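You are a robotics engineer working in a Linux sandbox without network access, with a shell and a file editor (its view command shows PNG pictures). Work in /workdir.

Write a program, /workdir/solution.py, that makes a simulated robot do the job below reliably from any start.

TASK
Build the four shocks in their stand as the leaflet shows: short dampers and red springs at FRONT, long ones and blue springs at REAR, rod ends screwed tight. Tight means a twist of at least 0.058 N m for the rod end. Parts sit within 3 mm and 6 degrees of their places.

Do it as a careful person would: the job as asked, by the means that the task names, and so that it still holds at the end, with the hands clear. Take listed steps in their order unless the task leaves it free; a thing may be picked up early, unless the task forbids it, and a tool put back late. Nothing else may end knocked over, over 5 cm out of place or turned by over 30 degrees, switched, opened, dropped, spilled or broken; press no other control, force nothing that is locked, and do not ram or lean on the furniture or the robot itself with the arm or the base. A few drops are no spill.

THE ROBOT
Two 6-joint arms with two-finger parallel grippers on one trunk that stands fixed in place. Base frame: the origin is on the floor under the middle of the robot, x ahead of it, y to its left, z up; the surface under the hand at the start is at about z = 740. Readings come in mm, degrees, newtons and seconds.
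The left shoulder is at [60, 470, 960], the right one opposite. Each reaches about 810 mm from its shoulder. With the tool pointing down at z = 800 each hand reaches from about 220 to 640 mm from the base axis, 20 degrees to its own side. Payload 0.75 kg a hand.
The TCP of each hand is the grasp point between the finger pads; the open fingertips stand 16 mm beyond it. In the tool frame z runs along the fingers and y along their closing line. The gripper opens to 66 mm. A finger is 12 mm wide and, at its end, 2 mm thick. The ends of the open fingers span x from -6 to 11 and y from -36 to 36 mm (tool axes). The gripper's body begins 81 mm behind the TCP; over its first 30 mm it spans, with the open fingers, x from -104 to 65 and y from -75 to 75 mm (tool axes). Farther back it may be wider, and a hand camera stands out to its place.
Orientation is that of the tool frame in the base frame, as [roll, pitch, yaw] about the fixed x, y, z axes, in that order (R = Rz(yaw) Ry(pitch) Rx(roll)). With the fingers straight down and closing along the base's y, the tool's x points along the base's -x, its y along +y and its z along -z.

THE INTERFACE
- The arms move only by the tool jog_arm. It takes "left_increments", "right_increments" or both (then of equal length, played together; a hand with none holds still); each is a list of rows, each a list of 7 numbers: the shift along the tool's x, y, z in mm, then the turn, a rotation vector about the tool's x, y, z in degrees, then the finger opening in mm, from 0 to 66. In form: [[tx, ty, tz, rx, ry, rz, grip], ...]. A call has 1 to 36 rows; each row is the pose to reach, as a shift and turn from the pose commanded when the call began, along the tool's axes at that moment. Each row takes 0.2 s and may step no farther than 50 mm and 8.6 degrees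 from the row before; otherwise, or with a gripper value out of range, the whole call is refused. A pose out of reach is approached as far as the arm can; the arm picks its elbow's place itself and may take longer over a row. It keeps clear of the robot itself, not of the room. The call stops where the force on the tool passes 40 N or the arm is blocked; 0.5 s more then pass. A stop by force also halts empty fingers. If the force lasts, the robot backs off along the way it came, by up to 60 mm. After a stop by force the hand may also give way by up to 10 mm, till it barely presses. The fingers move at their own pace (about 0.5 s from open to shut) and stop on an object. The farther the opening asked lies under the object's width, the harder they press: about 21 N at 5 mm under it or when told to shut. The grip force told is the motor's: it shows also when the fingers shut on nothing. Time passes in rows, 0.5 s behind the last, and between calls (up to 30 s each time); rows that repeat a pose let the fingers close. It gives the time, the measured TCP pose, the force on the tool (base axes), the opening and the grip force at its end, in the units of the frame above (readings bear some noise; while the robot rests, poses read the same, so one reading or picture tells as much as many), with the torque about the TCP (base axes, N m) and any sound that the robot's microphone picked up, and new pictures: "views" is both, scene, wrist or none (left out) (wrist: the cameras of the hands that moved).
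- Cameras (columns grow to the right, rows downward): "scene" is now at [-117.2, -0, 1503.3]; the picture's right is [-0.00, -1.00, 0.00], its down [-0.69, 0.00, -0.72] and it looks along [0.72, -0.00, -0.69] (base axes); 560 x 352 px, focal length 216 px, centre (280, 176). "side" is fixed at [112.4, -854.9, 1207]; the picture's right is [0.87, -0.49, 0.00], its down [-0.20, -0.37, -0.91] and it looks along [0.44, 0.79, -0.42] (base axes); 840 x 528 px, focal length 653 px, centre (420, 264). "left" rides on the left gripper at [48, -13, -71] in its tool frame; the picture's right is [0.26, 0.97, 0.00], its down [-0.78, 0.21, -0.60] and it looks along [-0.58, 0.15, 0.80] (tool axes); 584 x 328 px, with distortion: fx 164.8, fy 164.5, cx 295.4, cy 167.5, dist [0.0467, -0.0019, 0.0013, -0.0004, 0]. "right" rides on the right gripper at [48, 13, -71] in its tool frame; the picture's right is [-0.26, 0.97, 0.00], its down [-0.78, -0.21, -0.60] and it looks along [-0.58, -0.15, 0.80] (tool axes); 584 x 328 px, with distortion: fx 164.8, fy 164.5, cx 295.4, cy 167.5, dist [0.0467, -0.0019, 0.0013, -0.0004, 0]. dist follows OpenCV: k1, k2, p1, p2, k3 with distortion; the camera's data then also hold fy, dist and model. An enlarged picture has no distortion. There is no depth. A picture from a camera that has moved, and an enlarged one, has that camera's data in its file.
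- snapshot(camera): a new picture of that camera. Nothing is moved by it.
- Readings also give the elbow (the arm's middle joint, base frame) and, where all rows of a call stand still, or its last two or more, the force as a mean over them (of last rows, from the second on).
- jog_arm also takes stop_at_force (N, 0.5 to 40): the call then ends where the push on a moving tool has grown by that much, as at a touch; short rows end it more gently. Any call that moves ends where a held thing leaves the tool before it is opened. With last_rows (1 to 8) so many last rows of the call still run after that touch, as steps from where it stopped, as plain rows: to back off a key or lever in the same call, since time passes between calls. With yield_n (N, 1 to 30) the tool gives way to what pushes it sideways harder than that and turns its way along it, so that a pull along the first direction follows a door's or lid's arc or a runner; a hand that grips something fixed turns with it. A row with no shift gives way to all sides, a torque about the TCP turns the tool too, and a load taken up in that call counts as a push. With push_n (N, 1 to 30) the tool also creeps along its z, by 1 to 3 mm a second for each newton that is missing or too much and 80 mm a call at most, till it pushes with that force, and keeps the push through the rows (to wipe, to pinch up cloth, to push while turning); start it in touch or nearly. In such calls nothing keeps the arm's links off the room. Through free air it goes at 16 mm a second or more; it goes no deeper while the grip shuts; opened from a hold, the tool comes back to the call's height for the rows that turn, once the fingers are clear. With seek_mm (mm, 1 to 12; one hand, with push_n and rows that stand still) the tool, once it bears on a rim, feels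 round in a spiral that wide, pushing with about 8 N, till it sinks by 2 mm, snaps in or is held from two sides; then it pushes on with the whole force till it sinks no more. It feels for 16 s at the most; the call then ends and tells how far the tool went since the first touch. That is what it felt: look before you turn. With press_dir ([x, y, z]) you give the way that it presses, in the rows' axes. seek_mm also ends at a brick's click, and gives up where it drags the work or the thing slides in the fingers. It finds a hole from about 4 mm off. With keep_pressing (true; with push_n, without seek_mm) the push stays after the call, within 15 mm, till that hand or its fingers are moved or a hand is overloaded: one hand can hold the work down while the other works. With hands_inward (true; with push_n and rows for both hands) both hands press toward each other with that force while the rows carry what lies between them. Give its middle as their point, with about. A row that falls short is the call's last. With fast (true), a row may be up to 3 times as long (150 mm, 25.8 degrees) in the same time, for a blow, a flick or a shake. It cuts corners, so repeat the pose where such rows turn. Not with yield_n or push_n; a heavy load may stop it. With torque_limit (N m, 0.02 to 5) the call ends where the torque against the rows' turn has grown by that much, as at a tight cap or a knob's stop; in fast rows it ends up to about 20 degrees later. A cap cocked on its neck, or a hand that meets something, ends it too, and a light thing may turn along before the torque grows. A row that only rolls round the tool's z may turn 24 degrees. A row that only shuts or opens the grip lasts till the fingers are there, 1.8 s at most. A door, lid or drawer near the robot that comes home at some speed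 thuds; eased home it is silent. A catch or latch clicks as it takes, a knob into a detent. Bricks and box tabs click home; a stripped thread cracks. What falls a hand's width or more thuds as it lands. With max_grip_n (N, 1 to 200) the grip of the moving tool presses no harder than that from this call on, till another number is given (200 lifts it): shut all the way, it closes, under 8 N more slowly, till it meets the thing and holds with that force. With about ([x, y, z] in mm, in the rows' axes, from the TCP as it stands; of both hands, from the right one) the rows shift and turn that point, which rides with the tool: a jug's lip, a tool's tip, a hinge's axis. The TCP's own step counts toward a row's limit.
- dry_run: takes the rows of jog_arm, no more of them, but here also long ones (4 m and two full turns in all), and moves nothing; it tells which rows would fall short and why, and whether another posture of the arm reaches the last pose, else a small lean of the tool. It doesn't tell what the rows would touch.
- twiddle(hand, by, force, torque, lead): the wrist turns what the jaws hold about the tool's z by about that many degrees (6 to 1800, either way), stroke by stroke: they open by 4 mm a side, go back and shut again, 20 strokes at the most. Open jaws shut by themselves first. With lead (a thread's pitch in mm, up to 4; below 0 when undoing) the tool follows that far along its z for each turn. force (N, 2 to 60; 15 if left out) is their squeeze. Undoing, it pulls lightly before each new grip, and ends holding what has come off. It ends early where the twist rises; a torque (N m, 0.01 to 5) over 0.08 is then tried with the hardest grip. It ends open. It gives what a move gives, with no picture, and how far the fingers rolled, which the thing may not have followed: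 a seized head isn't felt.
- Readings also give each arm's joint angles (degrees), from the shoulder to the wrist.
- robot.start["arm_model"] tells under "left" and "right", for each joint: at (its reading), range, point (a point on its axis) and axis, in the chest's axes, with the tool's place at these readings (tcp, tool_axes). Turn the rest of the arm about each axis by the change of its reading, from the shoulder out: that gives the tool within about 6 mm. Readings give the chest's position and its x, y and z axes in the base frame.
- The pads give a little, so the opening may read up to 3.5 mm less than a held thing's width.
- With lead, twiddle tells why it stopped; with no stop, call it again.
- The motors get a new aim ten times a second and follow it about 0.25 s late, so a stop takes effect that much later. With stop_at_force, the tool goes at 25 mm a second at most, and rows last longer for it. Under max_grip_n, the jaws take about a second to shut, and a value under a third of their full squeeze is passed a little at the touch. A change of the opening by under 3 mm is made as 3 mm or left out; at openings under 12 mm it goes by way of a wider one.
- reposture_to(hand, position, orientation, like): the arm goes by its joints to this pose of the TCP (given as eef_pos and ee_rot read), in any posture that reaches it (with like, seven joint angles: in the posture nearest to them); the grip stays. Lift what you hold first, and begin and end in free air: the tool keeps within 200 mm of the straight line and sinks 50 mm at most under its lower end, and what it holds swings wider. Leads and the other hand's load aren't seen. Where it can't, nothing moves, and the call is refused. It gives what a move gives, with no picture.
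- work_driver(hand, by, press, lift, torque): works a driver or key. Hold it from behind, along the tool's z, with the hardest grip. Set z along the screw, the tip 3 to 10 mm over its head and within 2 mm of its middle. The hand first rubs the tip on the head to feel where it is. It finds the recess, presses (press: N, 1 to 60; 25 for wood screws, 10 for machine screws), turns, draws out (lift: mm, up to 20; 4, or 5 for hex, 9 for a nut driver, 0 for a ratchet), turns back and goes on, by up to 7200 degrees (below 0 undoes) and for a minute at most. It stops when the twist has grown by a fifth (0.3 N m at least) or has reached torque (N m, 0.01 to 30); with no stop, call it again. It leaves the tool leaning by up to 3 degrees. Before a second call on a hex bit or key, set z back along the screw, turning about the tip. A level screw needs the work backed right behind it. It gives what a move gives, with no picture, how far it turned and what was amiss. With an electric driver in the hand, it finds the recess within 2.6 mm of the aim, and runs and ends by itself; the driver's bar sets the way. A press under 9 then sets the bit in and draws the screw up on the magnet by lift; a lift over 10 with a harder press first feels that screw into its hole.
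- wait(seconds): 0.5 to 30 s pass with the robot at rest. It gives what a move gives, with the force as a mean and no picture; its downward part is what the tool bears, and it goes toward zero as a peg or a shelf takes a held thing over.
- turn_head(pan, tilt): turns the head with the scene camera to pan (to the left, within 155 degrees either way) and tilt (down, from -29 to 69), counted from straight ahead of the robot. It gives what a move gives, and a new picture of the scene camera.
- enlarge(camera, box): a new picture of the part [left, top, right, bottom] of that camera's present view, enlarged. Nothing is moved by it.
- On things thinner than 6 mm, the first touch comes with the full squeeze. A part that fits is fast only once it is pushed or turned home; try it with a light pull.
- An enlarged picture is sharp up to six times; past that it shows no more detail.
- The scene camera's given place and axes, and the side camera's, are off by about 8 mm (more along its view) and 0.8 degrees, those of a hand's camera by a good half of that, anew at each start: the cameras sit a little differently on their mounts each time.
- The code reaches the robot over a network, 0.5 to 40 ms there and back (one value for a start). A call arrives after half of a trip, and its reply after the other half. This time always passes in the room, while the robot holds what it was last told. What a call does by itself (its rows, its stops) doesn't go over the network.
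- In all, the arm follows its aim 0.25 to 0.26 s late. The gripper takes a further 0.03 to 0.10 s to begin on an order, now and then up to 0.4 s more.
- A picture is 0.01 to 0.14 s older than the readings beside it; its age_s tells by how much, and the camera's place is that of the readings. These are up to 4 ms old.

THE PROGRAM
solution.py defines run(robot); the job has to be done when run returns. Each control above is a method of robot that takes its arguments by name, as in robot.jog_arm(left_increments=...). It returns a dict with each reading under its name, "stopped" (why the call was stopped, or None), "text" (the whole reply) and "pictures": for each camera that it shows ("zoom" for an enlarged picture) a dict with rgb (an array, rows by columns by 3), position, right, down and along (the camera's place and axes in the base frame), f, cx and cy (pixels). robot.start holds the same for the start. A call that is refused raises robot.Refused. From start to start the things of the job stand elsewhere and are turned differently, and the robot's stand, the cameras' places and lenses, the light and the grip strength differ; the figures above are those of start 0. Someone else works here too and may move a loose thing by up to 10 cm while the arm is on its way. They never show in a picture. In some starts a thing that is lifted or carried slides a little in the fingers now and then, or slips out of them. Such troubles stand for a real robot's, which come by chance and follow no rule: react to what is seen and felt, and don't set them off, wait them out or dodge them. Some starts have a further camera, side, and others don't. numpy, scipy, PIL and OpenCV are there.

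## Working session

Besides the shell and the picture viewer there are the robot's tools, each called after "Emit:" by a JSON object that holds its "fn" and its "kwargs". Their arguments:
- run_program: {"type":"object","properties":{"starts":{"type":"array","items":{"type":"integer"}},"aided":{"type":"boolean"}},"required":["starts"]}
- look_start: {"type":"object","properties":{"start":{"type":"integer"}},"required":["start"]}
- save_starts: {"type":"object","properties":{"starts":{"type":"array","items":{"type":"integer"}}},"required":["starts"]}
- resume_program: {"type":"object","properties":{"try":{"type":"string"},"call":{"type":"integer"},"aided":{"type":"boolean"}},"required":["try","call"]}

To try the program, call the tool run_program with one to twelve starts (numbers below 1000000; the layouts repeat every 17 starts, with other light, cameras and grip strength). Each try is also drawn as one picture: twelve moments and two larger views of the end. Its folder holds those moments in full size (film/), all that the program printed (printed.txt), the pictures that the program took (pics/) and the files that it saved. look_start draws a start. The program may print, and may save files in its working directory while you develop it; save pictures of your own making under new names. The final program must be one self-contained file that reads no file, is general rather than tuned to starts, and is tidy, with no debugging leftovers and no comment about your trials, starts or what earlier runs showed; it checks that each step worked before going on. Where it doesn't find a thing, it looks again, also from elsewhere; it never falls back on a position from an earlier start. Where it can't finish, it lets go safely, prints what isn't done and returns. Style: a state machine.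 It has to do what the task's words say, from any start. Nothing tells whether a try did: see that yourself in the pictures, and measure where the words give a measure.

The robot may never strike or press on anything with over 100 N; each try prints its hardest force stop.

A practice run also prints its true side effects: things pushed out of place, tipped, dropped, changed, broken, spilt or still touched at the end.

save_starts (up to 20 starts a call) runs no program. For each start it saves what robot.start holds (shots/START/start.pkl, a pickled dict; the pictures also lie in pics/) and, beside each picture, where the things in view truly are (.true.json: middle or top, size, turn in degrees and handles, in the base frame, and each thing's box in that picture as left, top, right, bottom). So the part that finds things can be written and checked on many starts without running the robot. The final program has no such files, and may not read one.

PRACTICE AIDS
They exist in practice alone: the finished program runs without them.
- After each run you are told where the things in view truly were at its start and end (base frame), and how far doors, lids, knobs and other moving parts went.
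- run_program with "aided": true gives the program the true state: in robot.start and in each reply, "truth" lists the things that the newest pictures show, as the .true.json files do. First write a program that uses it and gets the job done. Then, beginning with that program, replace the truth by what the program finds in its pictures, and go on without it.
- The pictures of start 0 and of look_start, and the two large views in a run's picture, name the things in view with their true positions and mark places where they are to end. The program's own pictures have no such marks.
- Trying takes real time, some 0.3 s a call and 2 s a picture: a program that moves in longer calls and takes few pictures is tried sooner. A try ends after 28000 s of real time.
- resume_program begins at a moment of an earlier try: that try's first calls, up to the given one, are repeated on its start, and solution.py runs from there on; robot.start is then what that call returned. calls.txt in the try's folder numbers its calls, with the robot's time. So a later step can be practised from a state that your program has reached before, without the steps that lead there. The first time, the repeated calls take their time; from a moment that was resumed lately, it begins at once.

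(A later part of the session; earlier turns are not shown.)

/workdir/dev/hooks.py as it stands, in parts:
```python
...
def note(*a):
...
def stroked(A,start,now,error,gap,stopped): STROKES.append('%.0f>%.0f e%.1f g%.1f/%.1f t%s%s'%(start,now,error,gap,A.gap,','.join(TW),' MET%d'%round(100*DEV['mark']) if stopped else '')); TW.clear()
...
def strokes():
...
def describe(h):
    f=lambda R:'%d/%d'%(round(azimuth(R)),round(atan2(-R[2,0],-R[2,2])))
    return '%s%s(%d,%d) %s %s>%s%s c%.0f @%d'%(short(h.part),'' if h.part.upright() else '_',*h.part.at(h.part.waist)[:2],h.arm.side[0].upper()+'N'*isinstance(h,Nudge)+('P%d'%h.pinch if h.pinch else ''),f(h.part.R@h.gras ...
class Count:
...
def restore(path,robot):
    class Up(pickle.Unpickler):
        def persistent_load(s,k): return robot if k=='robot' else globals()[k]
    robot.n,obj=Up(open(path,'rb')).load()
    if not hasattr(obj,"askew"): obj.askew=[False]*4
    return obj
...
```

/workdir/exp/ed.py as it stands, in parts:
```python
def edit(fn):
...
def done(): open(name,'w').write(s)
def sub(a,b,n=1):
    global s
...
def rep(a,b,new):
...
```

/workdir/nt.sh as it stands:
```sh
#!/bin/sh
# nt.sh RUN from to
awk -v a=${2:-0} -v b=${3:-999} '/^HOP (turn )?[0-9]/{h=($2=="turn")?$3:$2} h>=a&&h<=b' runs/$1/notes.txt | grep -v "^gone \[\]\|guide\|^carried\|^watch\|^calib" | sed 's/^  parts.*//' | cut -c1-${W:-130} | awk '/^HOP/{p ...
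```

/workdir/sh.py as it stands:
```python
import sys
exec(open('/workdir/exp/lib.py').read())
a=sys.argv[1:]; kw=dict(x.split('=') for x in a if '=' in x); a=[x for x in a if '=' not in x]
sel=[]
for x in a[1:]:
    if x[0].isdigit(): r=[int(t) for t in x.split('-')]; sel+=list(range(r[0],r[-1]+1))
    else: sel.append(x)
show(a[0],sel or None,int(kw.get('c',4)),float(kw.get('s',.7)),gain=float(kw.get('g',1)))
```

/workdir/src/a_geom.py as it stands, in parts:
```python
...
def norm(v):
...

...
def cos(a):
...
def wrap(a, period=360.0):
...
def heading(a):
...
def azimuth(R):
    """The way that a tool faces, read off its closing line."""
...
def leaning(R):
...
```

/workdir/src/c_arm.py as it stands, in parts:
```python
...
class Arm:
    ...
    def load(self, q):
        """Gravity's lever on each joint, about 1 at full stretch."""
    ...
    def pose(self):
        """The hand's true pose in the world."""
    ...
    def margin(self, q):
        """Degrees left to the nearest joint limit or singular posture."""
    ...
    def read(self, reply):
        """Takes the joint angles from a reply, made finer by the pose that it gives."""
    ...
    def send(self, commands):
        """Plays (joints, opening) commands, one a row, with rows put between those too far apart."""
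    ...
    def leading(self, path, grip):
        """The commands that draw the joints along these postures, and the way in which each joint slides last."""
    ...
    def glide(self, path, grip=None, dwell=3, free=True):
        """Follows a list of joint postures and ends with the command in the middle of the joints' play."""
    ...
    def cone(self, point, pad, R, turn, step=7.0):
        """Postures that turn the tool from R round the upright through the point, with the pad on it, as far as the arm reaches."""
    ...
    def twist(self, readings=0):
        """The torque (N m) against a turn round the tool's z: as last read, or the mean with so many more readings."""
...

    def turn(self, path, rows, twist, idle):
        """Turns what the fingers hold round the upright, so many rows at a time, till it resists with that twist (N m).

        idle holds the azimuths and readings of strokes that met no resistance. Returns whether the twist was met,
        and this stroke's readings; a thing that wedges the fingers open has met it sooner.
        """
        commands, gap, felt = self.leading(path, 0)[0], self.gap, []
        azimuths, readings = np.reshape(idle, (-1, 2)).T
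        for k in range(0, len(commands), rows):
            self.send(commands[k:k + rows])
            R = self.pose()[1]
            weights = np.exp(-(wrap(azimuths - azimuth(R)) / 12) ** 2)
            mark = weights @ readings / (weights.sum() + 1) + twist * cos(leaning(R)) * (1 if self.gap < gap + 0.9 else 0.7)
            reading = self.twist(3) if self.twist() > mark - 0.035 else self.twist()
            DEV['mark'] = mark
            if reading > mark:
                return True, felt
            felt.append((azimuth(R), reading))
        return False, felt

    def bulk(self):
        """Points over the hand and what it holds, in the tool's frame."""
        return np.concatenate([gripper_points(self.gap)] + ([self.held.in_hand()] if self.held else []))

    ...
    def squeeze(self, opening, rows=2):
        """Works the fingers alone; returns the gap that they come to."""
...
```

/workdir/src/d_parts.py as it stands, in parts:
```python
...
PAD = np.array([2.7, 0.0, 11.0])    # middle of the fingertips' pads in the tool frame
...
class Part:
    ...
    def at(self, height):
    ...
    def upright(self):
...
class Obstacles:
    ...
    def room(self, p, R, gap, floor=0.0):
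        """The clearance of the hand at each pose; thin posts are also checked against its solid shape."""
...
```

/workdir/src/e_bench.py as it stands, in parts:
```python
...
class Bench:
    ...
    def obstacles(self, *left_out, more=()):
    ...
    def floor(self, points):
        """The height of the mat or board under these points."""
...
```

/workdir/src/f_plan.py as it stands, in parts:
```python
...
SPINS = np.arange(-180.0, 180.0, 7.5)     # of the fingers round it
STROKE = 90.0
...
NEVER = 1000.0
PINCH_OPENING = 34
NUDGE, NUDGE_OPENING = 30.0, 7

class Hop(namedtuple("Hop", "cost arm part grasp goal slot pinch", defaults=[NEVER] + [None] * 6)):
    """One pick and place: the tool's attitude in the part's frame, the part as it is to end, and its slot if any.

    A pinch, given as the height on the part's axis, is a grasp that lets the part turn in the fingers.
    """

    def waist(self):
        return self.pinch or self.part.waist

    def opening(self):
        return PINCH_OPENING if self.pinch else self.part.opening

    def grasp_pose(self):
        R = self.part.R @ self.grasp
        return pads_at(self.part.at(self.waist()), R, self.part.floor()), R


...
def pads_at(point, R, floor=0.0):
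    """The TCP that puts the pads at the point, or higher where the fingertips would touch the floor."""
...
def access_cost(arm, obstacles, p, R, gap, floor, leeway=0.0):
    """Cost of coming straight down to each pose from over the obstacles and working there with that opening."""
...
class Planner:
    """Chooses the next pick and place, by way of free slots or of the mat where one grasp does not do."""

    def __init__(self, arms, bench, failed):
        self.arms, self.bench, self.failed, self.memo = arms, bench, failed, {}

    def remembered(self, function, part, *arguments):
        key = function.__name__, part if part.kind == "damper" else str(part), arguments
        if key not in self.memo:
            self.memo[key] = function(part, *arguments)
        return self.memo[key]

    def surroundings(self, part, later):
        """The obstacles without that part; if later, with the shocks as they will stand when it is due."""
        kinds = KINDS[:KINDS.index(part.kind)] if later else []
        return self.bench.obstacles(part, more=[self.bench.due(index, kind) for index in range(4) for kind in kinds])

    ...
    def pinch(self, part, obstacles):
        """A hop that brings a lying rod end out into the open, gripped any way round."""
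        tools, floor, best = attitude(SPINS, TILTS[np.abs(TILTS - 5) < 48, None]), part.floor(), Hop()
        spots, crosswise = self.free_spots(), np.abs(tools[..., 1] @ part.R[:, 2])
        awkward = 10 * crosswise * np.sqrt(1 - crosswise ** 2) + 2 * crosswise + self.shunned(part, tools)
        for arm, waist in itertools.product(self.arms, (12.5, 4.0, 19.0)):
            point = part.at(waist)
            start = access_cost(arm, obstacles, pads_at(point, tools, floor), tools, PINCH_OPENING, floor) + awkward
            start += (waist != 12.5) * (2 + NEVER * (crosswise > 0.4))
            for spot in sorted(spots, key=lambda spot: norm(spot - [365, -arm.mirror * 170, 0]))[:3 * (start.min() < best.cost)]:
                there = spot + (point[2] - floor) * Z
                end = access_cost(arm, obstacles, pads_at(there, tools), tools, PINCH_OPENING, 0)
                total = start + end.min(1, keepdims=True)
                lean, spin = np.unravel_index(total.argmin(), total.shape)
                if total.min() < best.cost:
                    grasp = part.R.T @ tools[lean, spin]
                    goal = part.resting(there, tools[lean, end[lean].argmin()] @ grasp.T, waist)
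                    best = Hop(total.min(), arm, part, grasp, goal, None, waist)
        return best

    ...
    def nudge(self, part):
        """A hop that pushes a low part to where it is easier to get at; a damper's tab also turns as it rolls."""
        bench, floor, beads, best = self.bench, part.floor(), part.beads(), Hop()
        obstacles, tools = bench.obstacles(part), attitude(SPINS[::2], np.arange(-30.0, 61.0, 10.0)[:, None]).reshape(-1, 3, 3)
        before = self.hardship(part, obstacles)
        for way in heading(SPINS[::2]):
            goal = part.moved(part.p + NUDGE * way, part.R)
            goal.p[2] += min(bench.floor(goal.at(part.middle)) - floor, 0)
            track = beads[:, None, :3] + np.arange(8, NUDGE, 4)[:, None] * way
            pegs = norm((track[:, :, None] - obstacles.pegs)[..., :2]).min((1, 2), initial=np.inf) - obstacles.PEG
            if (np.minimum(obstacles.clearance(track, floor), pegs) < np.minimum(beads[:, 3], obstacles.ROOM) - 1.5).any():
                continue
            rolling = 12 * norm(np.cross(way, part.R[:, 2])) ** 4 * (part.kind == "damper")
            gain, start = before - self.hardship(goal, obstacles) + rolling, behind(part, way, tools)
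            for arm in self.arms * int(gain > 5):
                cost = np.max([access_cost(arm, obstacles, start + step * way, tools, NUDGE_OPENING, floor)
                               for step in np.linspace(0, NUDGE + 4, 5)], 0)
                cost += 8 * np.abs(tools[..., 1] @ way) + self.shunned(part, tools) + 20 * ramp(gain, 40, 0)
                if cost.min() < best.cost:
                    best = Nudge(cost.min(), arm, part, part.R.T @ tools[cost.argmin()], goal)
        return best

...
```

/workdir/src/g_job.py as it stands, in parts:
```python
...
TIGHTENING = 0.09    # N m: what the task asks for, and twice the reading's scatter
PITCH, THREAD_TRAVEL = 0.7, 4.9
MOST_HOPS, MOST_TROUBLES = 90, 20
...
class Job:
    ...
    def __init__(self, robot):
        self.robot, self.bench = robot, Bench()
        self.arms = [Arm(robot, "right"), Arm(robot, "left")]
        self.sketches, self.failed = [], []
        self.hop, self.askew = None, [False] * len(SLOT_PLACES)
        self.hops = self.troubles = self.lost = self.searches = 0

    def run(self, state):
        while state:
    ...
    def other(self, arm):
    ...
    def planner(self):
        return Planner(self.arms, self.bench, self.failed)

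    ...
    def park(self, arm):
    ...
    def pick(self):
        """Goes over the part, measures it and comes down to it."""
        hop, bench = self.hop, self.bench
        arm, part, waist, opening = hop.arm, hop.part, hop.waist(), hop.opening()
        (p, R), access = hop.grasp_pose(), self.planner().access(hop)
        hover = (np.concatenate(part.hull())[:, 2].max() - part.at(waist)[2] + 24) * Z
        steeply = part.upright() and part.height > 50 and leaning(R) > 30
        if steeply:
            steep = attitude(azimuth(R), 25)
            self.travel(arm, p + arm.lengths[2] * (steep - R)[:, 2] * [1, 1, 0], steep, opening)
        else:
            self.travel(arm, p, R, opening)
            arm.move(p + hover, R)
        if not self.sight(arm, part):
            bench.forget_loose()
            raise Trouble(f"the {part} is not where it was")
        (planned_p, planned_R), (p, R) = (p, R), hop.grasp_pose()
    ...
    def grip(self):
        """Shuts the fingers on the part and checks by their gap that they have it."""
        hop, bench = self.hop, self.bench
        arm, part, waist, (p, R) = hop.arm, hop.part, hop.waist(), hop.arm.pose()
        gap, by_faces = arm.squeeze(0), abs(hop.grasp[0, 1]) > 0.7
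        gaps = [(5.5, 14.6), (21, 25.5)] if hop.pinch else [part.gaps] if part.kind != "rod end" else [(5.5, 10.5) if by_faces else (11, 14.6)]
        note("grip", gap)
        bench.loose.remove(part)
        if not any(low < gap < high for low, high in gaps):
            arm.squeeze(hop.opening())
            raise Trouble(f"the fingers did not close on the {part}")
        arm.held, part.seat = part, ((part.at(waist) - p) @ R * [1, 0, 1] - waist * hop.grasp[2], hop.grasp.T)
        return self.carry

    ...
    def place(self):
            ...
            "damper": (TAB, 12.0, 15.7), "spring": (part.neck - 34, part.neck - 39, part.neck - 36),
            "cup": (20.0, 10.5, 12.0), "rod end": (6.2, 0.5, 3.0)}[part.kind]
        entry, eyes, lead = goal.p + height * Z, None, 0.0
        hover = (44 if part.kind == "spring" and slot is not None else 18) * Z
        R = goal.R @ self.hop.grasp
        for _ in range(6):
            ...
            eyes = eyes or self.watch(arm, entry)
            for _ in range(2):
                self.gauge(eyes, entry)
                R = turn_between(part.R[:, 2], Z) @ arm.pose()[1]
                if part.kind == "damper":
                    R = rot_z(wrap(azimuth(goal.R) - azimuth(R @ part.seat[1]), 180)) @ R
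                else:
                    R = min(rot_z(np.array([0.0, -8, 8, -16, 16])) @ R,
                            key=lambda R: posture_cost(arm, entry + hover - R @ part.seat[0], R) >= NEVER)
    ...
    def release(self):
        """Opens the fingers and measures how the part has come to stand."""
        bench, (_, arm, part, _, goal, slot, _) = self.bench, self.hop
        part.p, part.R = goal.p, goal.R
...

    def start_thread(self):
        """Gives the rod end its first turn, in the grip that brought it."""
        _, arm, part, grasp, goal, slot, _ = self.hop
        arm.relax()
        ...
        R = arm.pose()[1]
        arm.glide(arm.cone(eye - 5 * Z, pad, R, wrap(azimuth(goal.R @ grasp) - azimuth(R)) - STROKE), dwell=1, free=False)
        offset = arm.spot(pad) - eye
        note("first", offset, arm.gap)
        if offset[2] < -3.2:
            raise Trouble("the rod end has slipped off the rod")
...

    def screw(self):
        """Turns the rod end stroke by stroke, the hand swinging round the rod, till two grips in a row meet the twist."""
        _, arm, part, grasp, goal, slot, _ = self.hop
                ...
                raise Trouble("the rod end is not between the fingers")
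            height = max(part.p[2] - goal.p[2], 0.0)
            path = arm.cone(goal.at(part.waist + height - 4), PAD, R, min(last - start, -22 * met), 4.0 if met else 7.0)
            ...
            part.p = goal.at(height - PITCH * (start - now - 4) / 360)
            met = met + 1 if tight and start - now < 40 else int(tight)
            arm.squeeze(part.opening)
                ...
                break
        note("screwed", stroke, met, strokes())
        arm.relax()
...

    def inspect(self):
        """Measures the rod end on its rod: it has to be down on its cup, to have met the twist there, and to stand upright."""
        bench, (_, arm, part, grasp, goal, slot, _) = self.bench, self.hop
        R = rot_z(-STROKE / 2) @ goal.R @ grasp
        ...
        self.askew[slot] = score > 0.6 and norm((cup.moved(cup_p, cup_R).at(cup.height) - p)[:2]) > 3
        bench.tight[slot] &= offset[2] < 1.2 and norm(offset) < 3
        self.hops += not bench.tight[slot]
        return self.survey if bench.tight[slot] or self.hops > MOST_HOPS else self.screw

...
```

View /workdir/v/a.png

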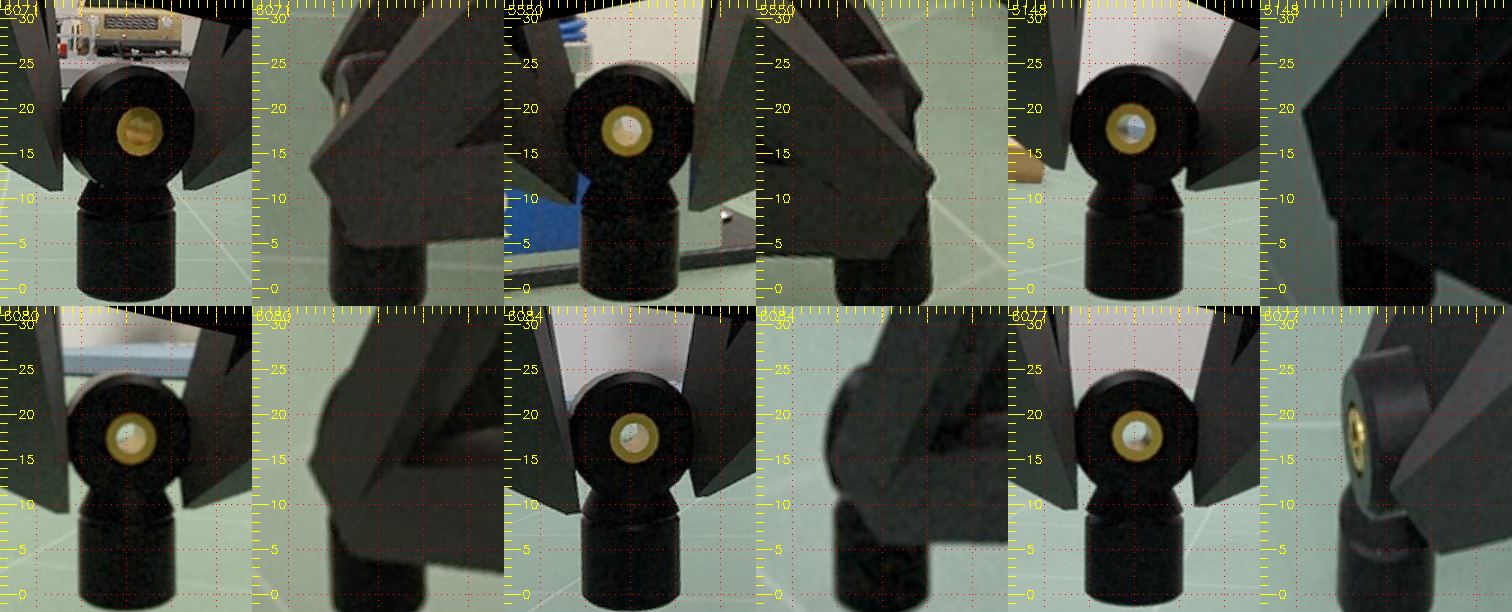

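```bash
cd /workdir; cat exp/p70.py; W=170 ./nt.sh 060_start70 20 30 | cut -c1-220 | head -50; cat src/e_bench.py
```

```text
exec(open('/workdir/exp/lib.py').read())
for h in (21,22,23):
    j=load('060_start70',h); B=j.bench; P=j.planner()
    for part in B.loose:
        print(h,part,part.p,part.R[:,2],part.R[:,0],'floor',part.floor(),[(b.middle,b.yaw,b.half,float(b.aside(part.at(12)))) for t,b in B.boards.items() if t<20])
        print(P.route(part).cost,P.pinch(part,B.obstacles(part)).cost,P.nudge(part).cost)

HOP 20 e(354,-68) L -60/25>8/25#0 c1 @1668; sight 0.99 1.0 (0,-0.5,-0.2) (0,0,-10.8); reach 0.59; grip 12.7; gauge 0.97 1.0 (-0.9,-1.2,0.2) (1.6,0.2,3.8); wide 0.57; depth 2.0 17:(0.8,-0.5,1.1)(2.2,0.2,-2.0); first (-0.4
HOP 21 e_(613,-309) RP12 82/25>75/25(414,-138)_ c63 @1993; sight 0.56 0.97 (0.3,-0.2,0.1) (0,0,0.8); reach 3.5; TROUBLE pick something is in the way of the rod end; search 10 []; search 10 []; search 6 []; 
# ---------------------------------------------------------------- what stands where

CELL = 2.5
CELLS = stack(np.arange(190, 860, CELL)[:, None], np.arange(-660, 660, CELL), 0)


def chart(views, points, picture):
    """What picture(view) shows at these points in each view; nan where they are hidden."""
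    layers = []
    for view in views:
        uv = view.project(points)
        layers.append(np.where(view.inside(uv) & (sample(view.blocked, uv) < 0.5), sample(picture(view), uv), np.nan))
    return np.array(layers)


def shown(views, height, colour):
    """The cells over which some view shows that colour."""
    return (chart(views, CELLS + height * Z, lambda view: view.colour(colour)) > 0.5).any(0)


def morph(mask, operation, radius):
    size = 2 * int(radius / CELL) + 1
    disc = cv2.getStructuringElement(cv2.MORPH_ELLIPSE, (size, size))
    return cv2.morphologyEx(np.pad(mask, size).astype(np.uint8), operation, disc)[size:-size, size:-size] > 0


def blobs(mask, least_area, cells=CELLS):
    """The cells of each connected patch of at least that many square mm."""
    count, labels, stats, _ = cv2.connectedComponentsWithStats(mask.astype(np.uint8))
    return [cells[labels == k] for k in range(1, count) if stats[k, cv2.CC_STAT_AREA] * CELL ** 2 >= least_area]


def bare(views, part):
    """Whether some view shows the mat or a board through the part's place."""
    heights = part.middle + part.height * np.linspace(-0.15, 0.15 + 0.25 * (part.kind == "rod end"), 5)
    for view in views:
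        points = np.array([part.at(h) + spread(3.1, 1.5, view.R.T[:2]) for h in heights])
        ground = np.maximum(chart([view], points, lambda view: view.colour("mat")), chart([view], points, lambda view: view.colour("wood")))
        own = chart([view], points, lambda view: evidence(view, part.shape, part.p))
        if part.radius * view.scale(part.p) > 3 and ground.mean() > 0.75 and own.mean() < 0.05:
            return True
    return False


class Bench:
    """The stand with the parts mounted in each slot, the loose parts, and what else is in the way."""

    def __init__(self):
        self.stand = self.table = None
        self.boards, self.leaflet, self.deck, self.loose = {}, [], [], []
        self.shocks = [[] for _ in SLOT_PLACES]
        self.tight = [False] * len(SLOT_PLACES)

    def slot(self, index):
        p, R = self.stand
        return p + SLOT_PLACES[index] * R[:, 1]

    def mounted(self):
        return [part for shock in self.shocks for part in shock]

    def due(self, index, kind, long=None):
        """A part of that kind at its final place in that slot."""
        long = index >= 2 if long is None else long
        height = {"damper": 0, "spring": 34, "cup": 88, "rod end": 101.8}[kind] + 16 * long * (kind in KINDS[2:])
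        return Part(kind, long, self.slot(index) + (height - TAB) * Z, self.stand[1])

    def wanting(self, part):
        """The slots that still lack a part of that sort."""
        return [index for index, shock in enumerate(self.shocks)
                if len(shock) <= KINDS.index(part.kind) and str(self.due(index, part.kind)) == str(part)]

    def parked(self, index):
        """The loose damper that waits in that slot, if any."""
        return next((part for part in self.loose if part.kind == "damper" and norm((part.p - self.slot(index))[:2]) < 6), None)

    def vacant(self):
        return [index for index, shock in enumerate(self.shocks) if not shock and not self.parked(index)]

    def stand_slabs(self):
        if self.stand is None:
            return []
        p, R = self.stand
        return [Slab(p, atan2(R[1, 0], R[0, 0]), (23, half), top) for half, top in ((121, STAND_TOP), (143, 8))]

    def obstacles(self, *left_out, more=()):
        parts = [part for part in self.loose + self.mounted() if part not in left_out] + list(more)
        boards = list(self.boards.values())
        pegs = [peg for board in boards for peg in board.pegs()
                if not any(part.upright() and norm((part.p - peg)[:2]) < 6 for part in self.loose)]
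        return Obstacles([post for part in parts for post in part.posts()], self.stand_slabs() + boards + self.leaflet + self.deck, pegs)

    def missing(self):
        """One part of each sort that is short, and how many are."""
        names = [str(part) for part in self.loose + self.mounted()]
        sorts = [(Part(kind, long), 2) for kind in KINDS[:2] for long in (False, True)] + [(Part(kind), 4) for kind in KINDS[2:]]
        return [(part, count - names.count(str(part))) for part, count in sorts if names.count(str(part)) < count]

    def lacking(self):
        return sum(count for _, count in self.missing())

    def find_stand(self, views):
        found = []
        for cells in blobs(shown(views, STAND_TOP, "red"), 400):
            shifts, p = spread(8, 2.0), cells.mean(0) + [0, -56, STAND_TOP]
            for R in rot_z(np.array([0.0, -4, 4])):
                scores = sum(match(views, shape, p, R, shifts) for shape in STAND) / len(STAND)
                found.append((scores.max(), p + shifts[scores.argmax()], R))
        score, p, R = max(found, key=lambda item: item[0], default=(0, None, None))
        if score > 0.5:
            self.stand = fit(views, STAND, p, R, [3, 3, 0.2, 0.02, 0.02, 3])[:2]

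    def find_table(self, views):
        """Finds the leaflet, by the long straight edge at which the mat ends, and the mat's free extent."""
        layers = chart(views, CELLS, lambda view: view.colour("mat"))
        share = ((np.nansum(layers, 0) + 0.03) / (np.isfinite(layers).sum(0) + 0.1)).astype(np.float32)
        found = []
        for yaw in np.arange(-25.0, 26.0):
            places = stack(np.arange(590, 850, CELL)[:, None], np.arange(-500, 500, CELL), 0) @ rot_z(yaw).T
            mat = sample(share, (places - CELLS[0, 0])[..., 1::-1] / CELL)
            score = ndimage.uniform_filter1d(mat[:-16] - mat[3:-13] - 0.2 * mat[16:], int(430 / CELL), axis=1)
            row, column = np.unravel_index(score.argmax(), score.shape)
            found.append((score.max(), Slab(places[row, column] + 94 * heading(yaw), yaw, (92, 222), 300, 0.3)))
        self.leaflet = [max(found, key=lambda item: item[0])[1]]
        table = morph(morph(morph((layers > 0.5).any(0), cv2.MORPH_OPEN, 8), cv2.MORPH_CLOSE, 70), cv2.MORPH_ERODE, 15)
        self.table = table & ~np.any([slab.aside(CELLS) < 3 for slab in self.stand_slabs() + self.leaflet], 0)

    def find_boards(self, views):
        """Finds the dampers' rack and the rod ends' peg board."""
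        wood = shown(views, 1, "wood") & shown(views, BOARD_TOP - 1, "wood") & self.table
        wood &= ~shown(views, 0, "mat") & ~shown(views, BOARD_TOP - 1, "mat")
        for cells in blobs(morph(morph(wood, cv2.MORPH_OPEN, 3), cv2.MORPH_CLOSE, 16), 4000):
            middle, size, yaw = cv2.minAreaRect(cells[:, :2].astype(np.float32))
            yaw, size = (yaw, size) if size[0] < size[1] else (yaw + 90, size[::-1])
            top = RACK_TOP if size[0] + size[1] > 235 else BOARD_TOP
            if size[1] > 155:
                self.boards[top] = Slab(np.r_[middle, 0], wrap(yaw, 180), np.array(size) / 2 + 1, top)

    def floor(self, points):
        """The height of the mat or board under these points."""
        return np.max([0 * points[..., 0]] + [top * (board.aside(points) < 0) for top, board in self.boards.items()], 0)

    def gone(self, views):
        return [part for part in self.loose + self.mounted() if bare(views, part)]

    def forget(self, parts):
        self.loose = [part for part in self.loose if part not in parts]
        for index, shock in enumerate(self.shocks):
            while any(part in parts for part in shock):
                shock.pop()
                self.tight[index] = False

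    def forget_loose(self):
        self.loose = [part for part in self.loose if any(part is self.parked(index) for index in range(4))]

    def proposals(self, views, sort):
        """Resting poses in which a part of that sort would explain a patch of its colour, each with its score."""
        floor, small = self.floor(CELLS), sort.height < 30
        for order, (height, attitudes) in enumerate(sort.rests()):
            points = CELLS + (floor + height)[..., None] * Z
            layers = chart(views, points, lambda view: cv2.blur(view.colour(sort.shape.colour), (5, 5)))
            agreed = ((layers > 0.3).sum(0) > (layers <= 0.3).sum(0)) & self.table
            if sort.kind == "damper" and order == 0:
                rack = self.boards.get(RACK_TOP)
                agreed &= rack is not None and (floor == RACK_TOP) & (np.abs((CELLS - rack.middle) @ heading(rack.yaw)) < 12)
            for cells in blobs(morph(agreed, cv2.MORPH_CLOSE, 3), 12 if small else 150, points):
                middle = cells.mean(0)
                poses = [(middle - sort.middle * R[:, 2], R) for R in attitudes]
                score, p, R = search(views, sort.shape, poses[::1 + small], cells[::len(cells) // 150 + 1] - middle)
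                if score > 0.3:
                    turns = np.arange(-15.0, 16.0, 15 if small else 3) if len(attitudes) > 1 else np.zeros(1)
                    poses = [(p + sort.middle * (R - other)[:, 2], other) for other in rot_z(turns) @ R]
                    score, p, R = search(views, sort.shape if small else sort.moved(p, R).detail(), poses, spread(2.6 if small or not order else 7.5, 1.2))
                    yield score - 0.03 * (order > 0), sort.moved(p, R)

    def refine(self, views, part, reach):
        """Fits a resting part to the views, in the ways that it may rest; returns the match and the share that fits."""
        middle, rests, small = part.at(part.middle), part.rests(), part.height < 30
        poses = [part.moved(part.p, R) for R in rests[0][1] @ part.R] if part.upright() else []
        if small or not part.upright():
            ground = np.r_[middle[:2], self.floor(middle)]
            poses += [part.resting(ground + height * Z, R) for height, attitudes in rests[not small:] for R in attitudes
                      if small or angle(R[:, 2], part.R[:, 2]) < 50]
        rolls = np.arange(0, 180, 12.0) if part.kind == "damper" and not part.upright() else [0.0]
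        turn = 0.1 if part.upright() and part.kind in KINDS[:2] else 15
        part.p, part.R, *quality = locate(views, part.detail(), [(pose.p, pose.R) for pose in poses], spread(reach, 1.0),
                                          [2, 2, 0.5, 0.05, 0.05, turn], part.middle, rolls)
        return quality

    def find_mounted(self, views):
        """Adds the missing parts that these views show at their places in the stand."""
        for index, shock in enumerate(self.shocks):
            if len(shock) < len(KINDS) and not self.parked(index):
                due = [self.due(index, KINDS[len(shock)], long) for long in ([None] if shock else [False, True])]
                score, part = max(((match(views, part.shape, part.p, part.R)[0], part) for part in due), key=lambda item: item[0])
                if score > 0.55 and any(str(sort) == str(part) for sort, _ in self.missing()) and not bare(views, part):
                    (shock if index in self.wanting(part) else self.loose).append(part)

    def find_parts(self, views, least):
        """Adds the loose parts, not yet accounted for, that match these views at least that well; returns whether there were any."""
        before = len(self.loose)
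        outlines = [slab.corners() for slab in self.stand_slabs()]
        views = [view.masked(outlines + [piece for part in self.loose + self.mounted() for piece in part.hull()], 1.5) for view in views]
        low = [view.masked([slab.corners() for slab in self.leaflet]) for view in views]
        found = [item for sort, _ in self.missing() for item in self.proposals(low if sort.height < 30 else views, sort)]
        for score, part in sorted(found, key=lambda item: -item[0] - 0.1 * (item[1].kind == "damper")):
            wanted = any(str(sort) == str(part) for sort, _ in self.missing())
            apart = all(part.distance(other) > -6 for other in self.loose)
            if wanted and apart and score > least and match(views, part.shape, part.p, part.R)[0] > least - 0.08:
                self.refine(views, part, 2.0)
                if part.kind == "damper" and part.upright():
                    part.R = rot_z(self.boards[RACK_TOP].yaw)
                self.loose.append(part)
                views = [view.masked(part.hull(), 0.5) for view in views]
        return len(self.loose) > before
```

```bash
cd /workdir; python3 exp/p70.py; python3 sh.py 060_start70 h21_sight c=1 s=1.5; tail -12 runs/060_start70/notes.txt | cut -c1-200; ls runs/060_start70/ | head -50 | tr '\n' ' '
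```

```text
21 rod end [ 631.9  -313.05    5.07] [-0.98  0.17  0.09] [-0.17 -0.98 -0.  ] floor 0.0 [(array([ 625.74, -215.22,    0.  ]), -3.8140792846679688, array([23.53, 86.31]), 9.605423032413213)]
1001.6729660764079 12.849110129404714 1000.0
22 rod end [ 631.88 -313.03    5.06] [-0.98  0.17  0.09] [-0.17 -0.99 -0.  ] floor 0.0 [(array([ 624.15, -217.78,    0.  ]), -3.8140792846679688, array([23.45, 86.14]), 7.146968584484455)]
1001.6729660764449 1000.0 1000.0
23 rod end [ 631.91 -312.89    5.16] [-0.98  0.16  0.09] [-0.16 -0.99 -0.  ] floor 0.0 [(array([ 624.15, -218.94,    0.  ]), -3.8140792846679688, array([23.37, 86.98]), 5.107048073826036)]
1001.6729660764445 1000.0 1000.0
gone []
gone []
gone []
gone []
gone []
search 10 []
  parts e_(619,-310,6)
gone []
gone []
gone []
search 6 []
  parts e_(621,-310,5)
calls.txt ck1.pkl ck10.pkl ck11.pkl ck12.pkl ck13.pkl ck14.pkl ck15.pkl ck16.pkl ck17.pkl ck18.pkl ck19.pkl ck2.pkl ck20.pkl ck21.pkl ck22.pkl ck23.pkl ck24.pkl ck3.pkl ck4.pkl ck5.pkl ck6.pkl ck7.pkl ck8.pkl ck9.pkl film film.png log.pkl notes.txt pics printed.txt solution.py 
```

View /workdir/v/a.png

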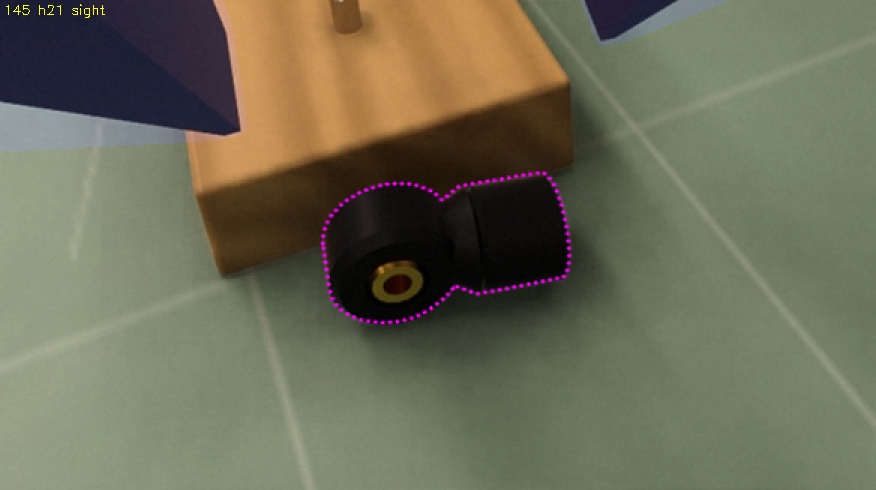

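```bash
cd /workdir; cp -r src keep/src060; cat exp/ed.py; cat > exp/e61.py <<'E'
exec(open('/workdir/exp/ed.py').read())
edit('c_arm.py')
rep('    def turn(self, path, rows, twist, idle):','    def bulk(self):','''    def turn(self, path, rows, twist, idle, slack):
        """Turns what the fingers hold round the upright, so many rows at a time, till it resists with that twist (N m).

        Resistance within the first slack degrees is taken for the hand's own binding. idle holds the azimuths and
        readings of strokes that met none. Returns whether the twist was met, and this stroke's readings; a thing that
        wedges the fingers open has met it sooner.
        """
        commands, gap, first, felt = self.leading(path, 0)[0], self.gap, azimuth(self.pose()[1]), []
        azimuths, readings = np.reshape(idle, (-1, 2)).T
        for k in range(0, len(commands), rows):
            self.send(commands[k:k + rows])
            R, reading = self.pose()[1], self.twist()
            weights = np.exp(-(wrap(azimuths - azimuth(R)) / 12) ** 2)
            mark = weights @ readings / (weights.sum() + 1) + twist * cos(leaning(R)) * (1 if self.gap < gap + 0.9 else 0.7)
            DEV['mark'] = mark
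            if wrap(first - azimuth(R)) > slack and reading > mark - 0.035:
                reading = self.twist(3)
                if reading > mark:
                    return True, felt
            felt.append((azimuth(R), reading))
        return False, felt

''')
done()
edit('g_job.py')
sub('PITCH, THREAD_TRAVEL = 0.7, 4.9','PITCH, THREAD_TRAVEL = 0.7, 4.29')
sub('''        self.hops = self.troubles = self.lost = self.searches = 0
''','''        self.hops = self.troubles = self.lost = self.searches = 0
        self.slack = 0.0    # degrees that the rod end in work is sure to go on before it is tight
''')
sub('return Planner(self.arms, self.bench, self.failed)','return Planner(self.arms, self.bench, self.failed, 2.0 * self.searches)')
sub('''        steeply = part.upright() and part.height > 50 and leaning(R) > 30
''','''        steeply = part.upright() and part.height > 50 and leaning(R) > 30
        self.park(self.other(arm))
''')
sub('''        note("grip", gap)
''','''        for _ in range(2):
            if part.kind == "rod end" and 13.1 < gap < 15.5:    # wedged across the corners of its rim
                note("wedged", gap)
                arm.squeeze(gap + 5)
                gap = arm.squeeze(0)
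        note("grip", gap)
''')
sub('''        arm.glide(arm.cone(eye - 5 * Z, pad, R, wrap(azimuth(goal.R @ grasp) - azimuth(R)) - STROKE), dwell=1, free=False)
''','''        arm.glide(arm.cone(eye - 5 * Z, pad, R, wrap(azimuth(goal.R @ grasp) - azimuth(R)) - STROKE), dwell=1, free=False)
        self.slack = 360 * THREAD_TRAVEL / PITCH - wrap(azimuth(R) - azimuth(arm.pose()[1]))
''')
sub('if offset[2] < -3.2:','if offset[2] < -2.7:')
sub('till two grips in a row meet the twist."""','till it is down and two grips in a row meet the twist."""')
rep('            height = max(part.p[2] - goal.p[2], 0.0)','            met = met + 1','''            height, lead = max(part.p[2] - goal.p[2], 0.0), wrap(start - now, 90)
            path = arm.cone(goal.at(part.waist + height - 4), PAD, R, min(last - start, -22 * met), 4.0 if met else 7.0)
            tight, felt = arm.turn(path, 1 if self.slack < 600 else len(path), TIGHTENING, idle, self.slack + lead)
            if not tight:
                idle, latest = idle + latest, felt
            now = last + wrap(azimuth(arm.pose()[1]) - last)
            stroked(arm, start, now, error, gap, tight)
            self.slack -= start - lead - now
            part.p = goal.at(height - PITCH * (start - lead - now) / 360)
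''')
sub('note("screwed", stroke, met, strokes())','note("screwed", stroke, met, self.slack, strokes())')
sub('''        bench.tight[slot] &= offset[2] < 1.2 and norm(offset) < 3
''','''        bench.tight[slot] &= offset[2] < 1.1 and norm(offset) < 3
        self.slack = 360 * (offset[2] - 0.8) / PITCH
''')
done()
edit('f_plan.py')
sub('"cost arm part grasp goal slot pinch", defaults=[NEVER] + [None] * 6)','"cost arm part grasp goal slot pinch aside", defaults=[NEVER] + [None] * 6 + [0.0])')
sub('''is a grasp that lets the part turn in the fingers.
''','''is a grasp that lets the part turn in the fingers; it may
    have the pads aside by some mm, for room.
''')
sub('return pads_at(self.part.at(self.waist()), R, self.part.floor()), R','return pads_at(self.part.at(self.waist()), R, self.part.floor()) + self.aside * heading(azimuth(R)), R')
sub('''    """Chooses the next pick and place, by way of free slots or of the mat where one grasp does not do."""

    def __init__(self, arms, bench, failed):
        self.arms, self.bench, self.failed, self.memo = arms, bench, failed, {}
''','''    """Chooses the next pick and place, by way of free slots or of the mat where one grasp does not do.

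    With leeway (mm), pinches and nudges may come that much nearer to obstacles, whose outlines have a margin.
    """

    def __init__(self, arms, bench, failed, leeway):
        self.arms, self.bench, self.failed, self.leeway, self.memo = arms, bench, failed, leeway, {}
''')
rep('        for arm, waist in itertools.product(self.arms, (12.5','            for spot in sorted(spots','''        for arm, waist, aside in itertools.product(self.arms, (12.5, 4.0, 19.0), (0.0, -3.5, 3.5)):
            point = part.at(waist)
            p = pads_at(point, tools, floor) + aside * heading(SPINS)
            start = access_cost(arm, obstacles, p, tools, PINCH_OPENING, floor, self.leeway) + awkward
            start += (waist != 12.5) * (2 + NEVER * (crosswise > 0.4)) + abs(aside)
''')
sub('best = Hop(total.min(), arm, part, grasp, goal, None, waist)','best = Hop(total.min(), arm, part, grasp, goal, None, waist, aside)')
sub('obstacles.ROOM) - 1.5).any():','obstacles.ROOM) - 1.5 - self.leeway).any():')
sub('tools, NUDGE_OPENING, floor)','tools, NUDGE_OPENING, floor, self.leeway)')
done()
E
python3 exp/e61.py; sed -i 's/_, arm, part, grasp, goal, slot, _ = self.hop/arm, part, grasp, goal, slot = self.hop[1:6]/; s/bench, (_, arm, part, _, goal, slot, _) = self.bench, self.hop/bench, (arm, part, _, goal, slot) = self.bench, self.hop[1:6]/; s/bench, (_, arm, part, grasp, goal, slot, _) = self.bench, self.hop/bench, (arm, part, grasp, goal, slot) = self.bench, self.hop[1:6]/' src/g_job.py; grep -n 'self.hop\[' src/g_job.py; grep -n "def azimuth" -A6 src/a_geom.py; grep -n "def wrap" -A3 src/a_geom.py
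sed -i 's/    if not hasattr(obj,"askew"): obj.askew=\[False\]\*4/    if not hasattr(obj,"askew"): obj.askew=[False]*4\n    if not hasattr(obj,"slack"): obj.slack=0./' dev/hooks.py
sed -i "s/('P%d'%h.pinch if h.pinch else '')/('P%d%+d'%(h.pinch,h.aside) if h.pinch else '')/" dev/hooks.py
cat > exp/p70.py <<'E'
exec(open('/workdir/exp/lib.py').read())
for h in (21,22,23):
    j=load('060_start70',h); B=j.bench; P=j.planner()
    for part in B.loose:
        t=time.time(); a,b=P.pinch(part,B.obstacles(part)),P.nudge(part)
        print(h,P.leeway,a.arm and describe(a),b.arm and describe(b),time.time()-t)
E
python3 exp/p70.py
```

```text
def edit(fn):
    global s,name
    name='/workdir/src/'+fn; s=open(name).read()
def done(): open(name,'w').write(s)
def sub(a,b,n=1):
    global s
    assert a in s,a; s=s.replace(a,b) if n==0 else s.replace(a,b,n)
def rep(a,b,new):
    global s
    i=s.index(a); j=s.index(b,i) if b else len(s); s=s[:i]+new+s[j:]
356:        bench, (arm, part, _, goal, slot) = self.bench, self.hop[1:6]
380:        arm, part, grasp, goal, slot = self.hop[1:6]
399:        arm, part, grasp, goal, slot = self.hop[1:6]
437:        bench, (arm, part, grasp, goal, slot) = self.bench, self.hop[1:6]
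84:def azimuth(R):
85-    """The way that a tool faces, read off its closing line."""
86-    return atan2(-R[0, 1], R[1, 1])
87-
88-
89-def leaning(R):
90-    return atan2(-R[2, 0], -R[2, 2])
45:def wrap(a, period=360.0):
46-    return (a + period / 2) % period - period / 2
47-
48-
21 0.0 e_(613,-309) RP12+3 -98/-25>53/-25(359,-143)_ c10 @1993 None 6.701608419418335
22 0.0 e_(613,-309) RP12+3 -98/-20>52/-20(359,-143)_ c14 @2176 None 6.506678819656372
23 2.0 e_(613,-309) RP12+3 -98/-20>53/-20(359,-143)_ c14 @2348 None 6.487525224685669
```

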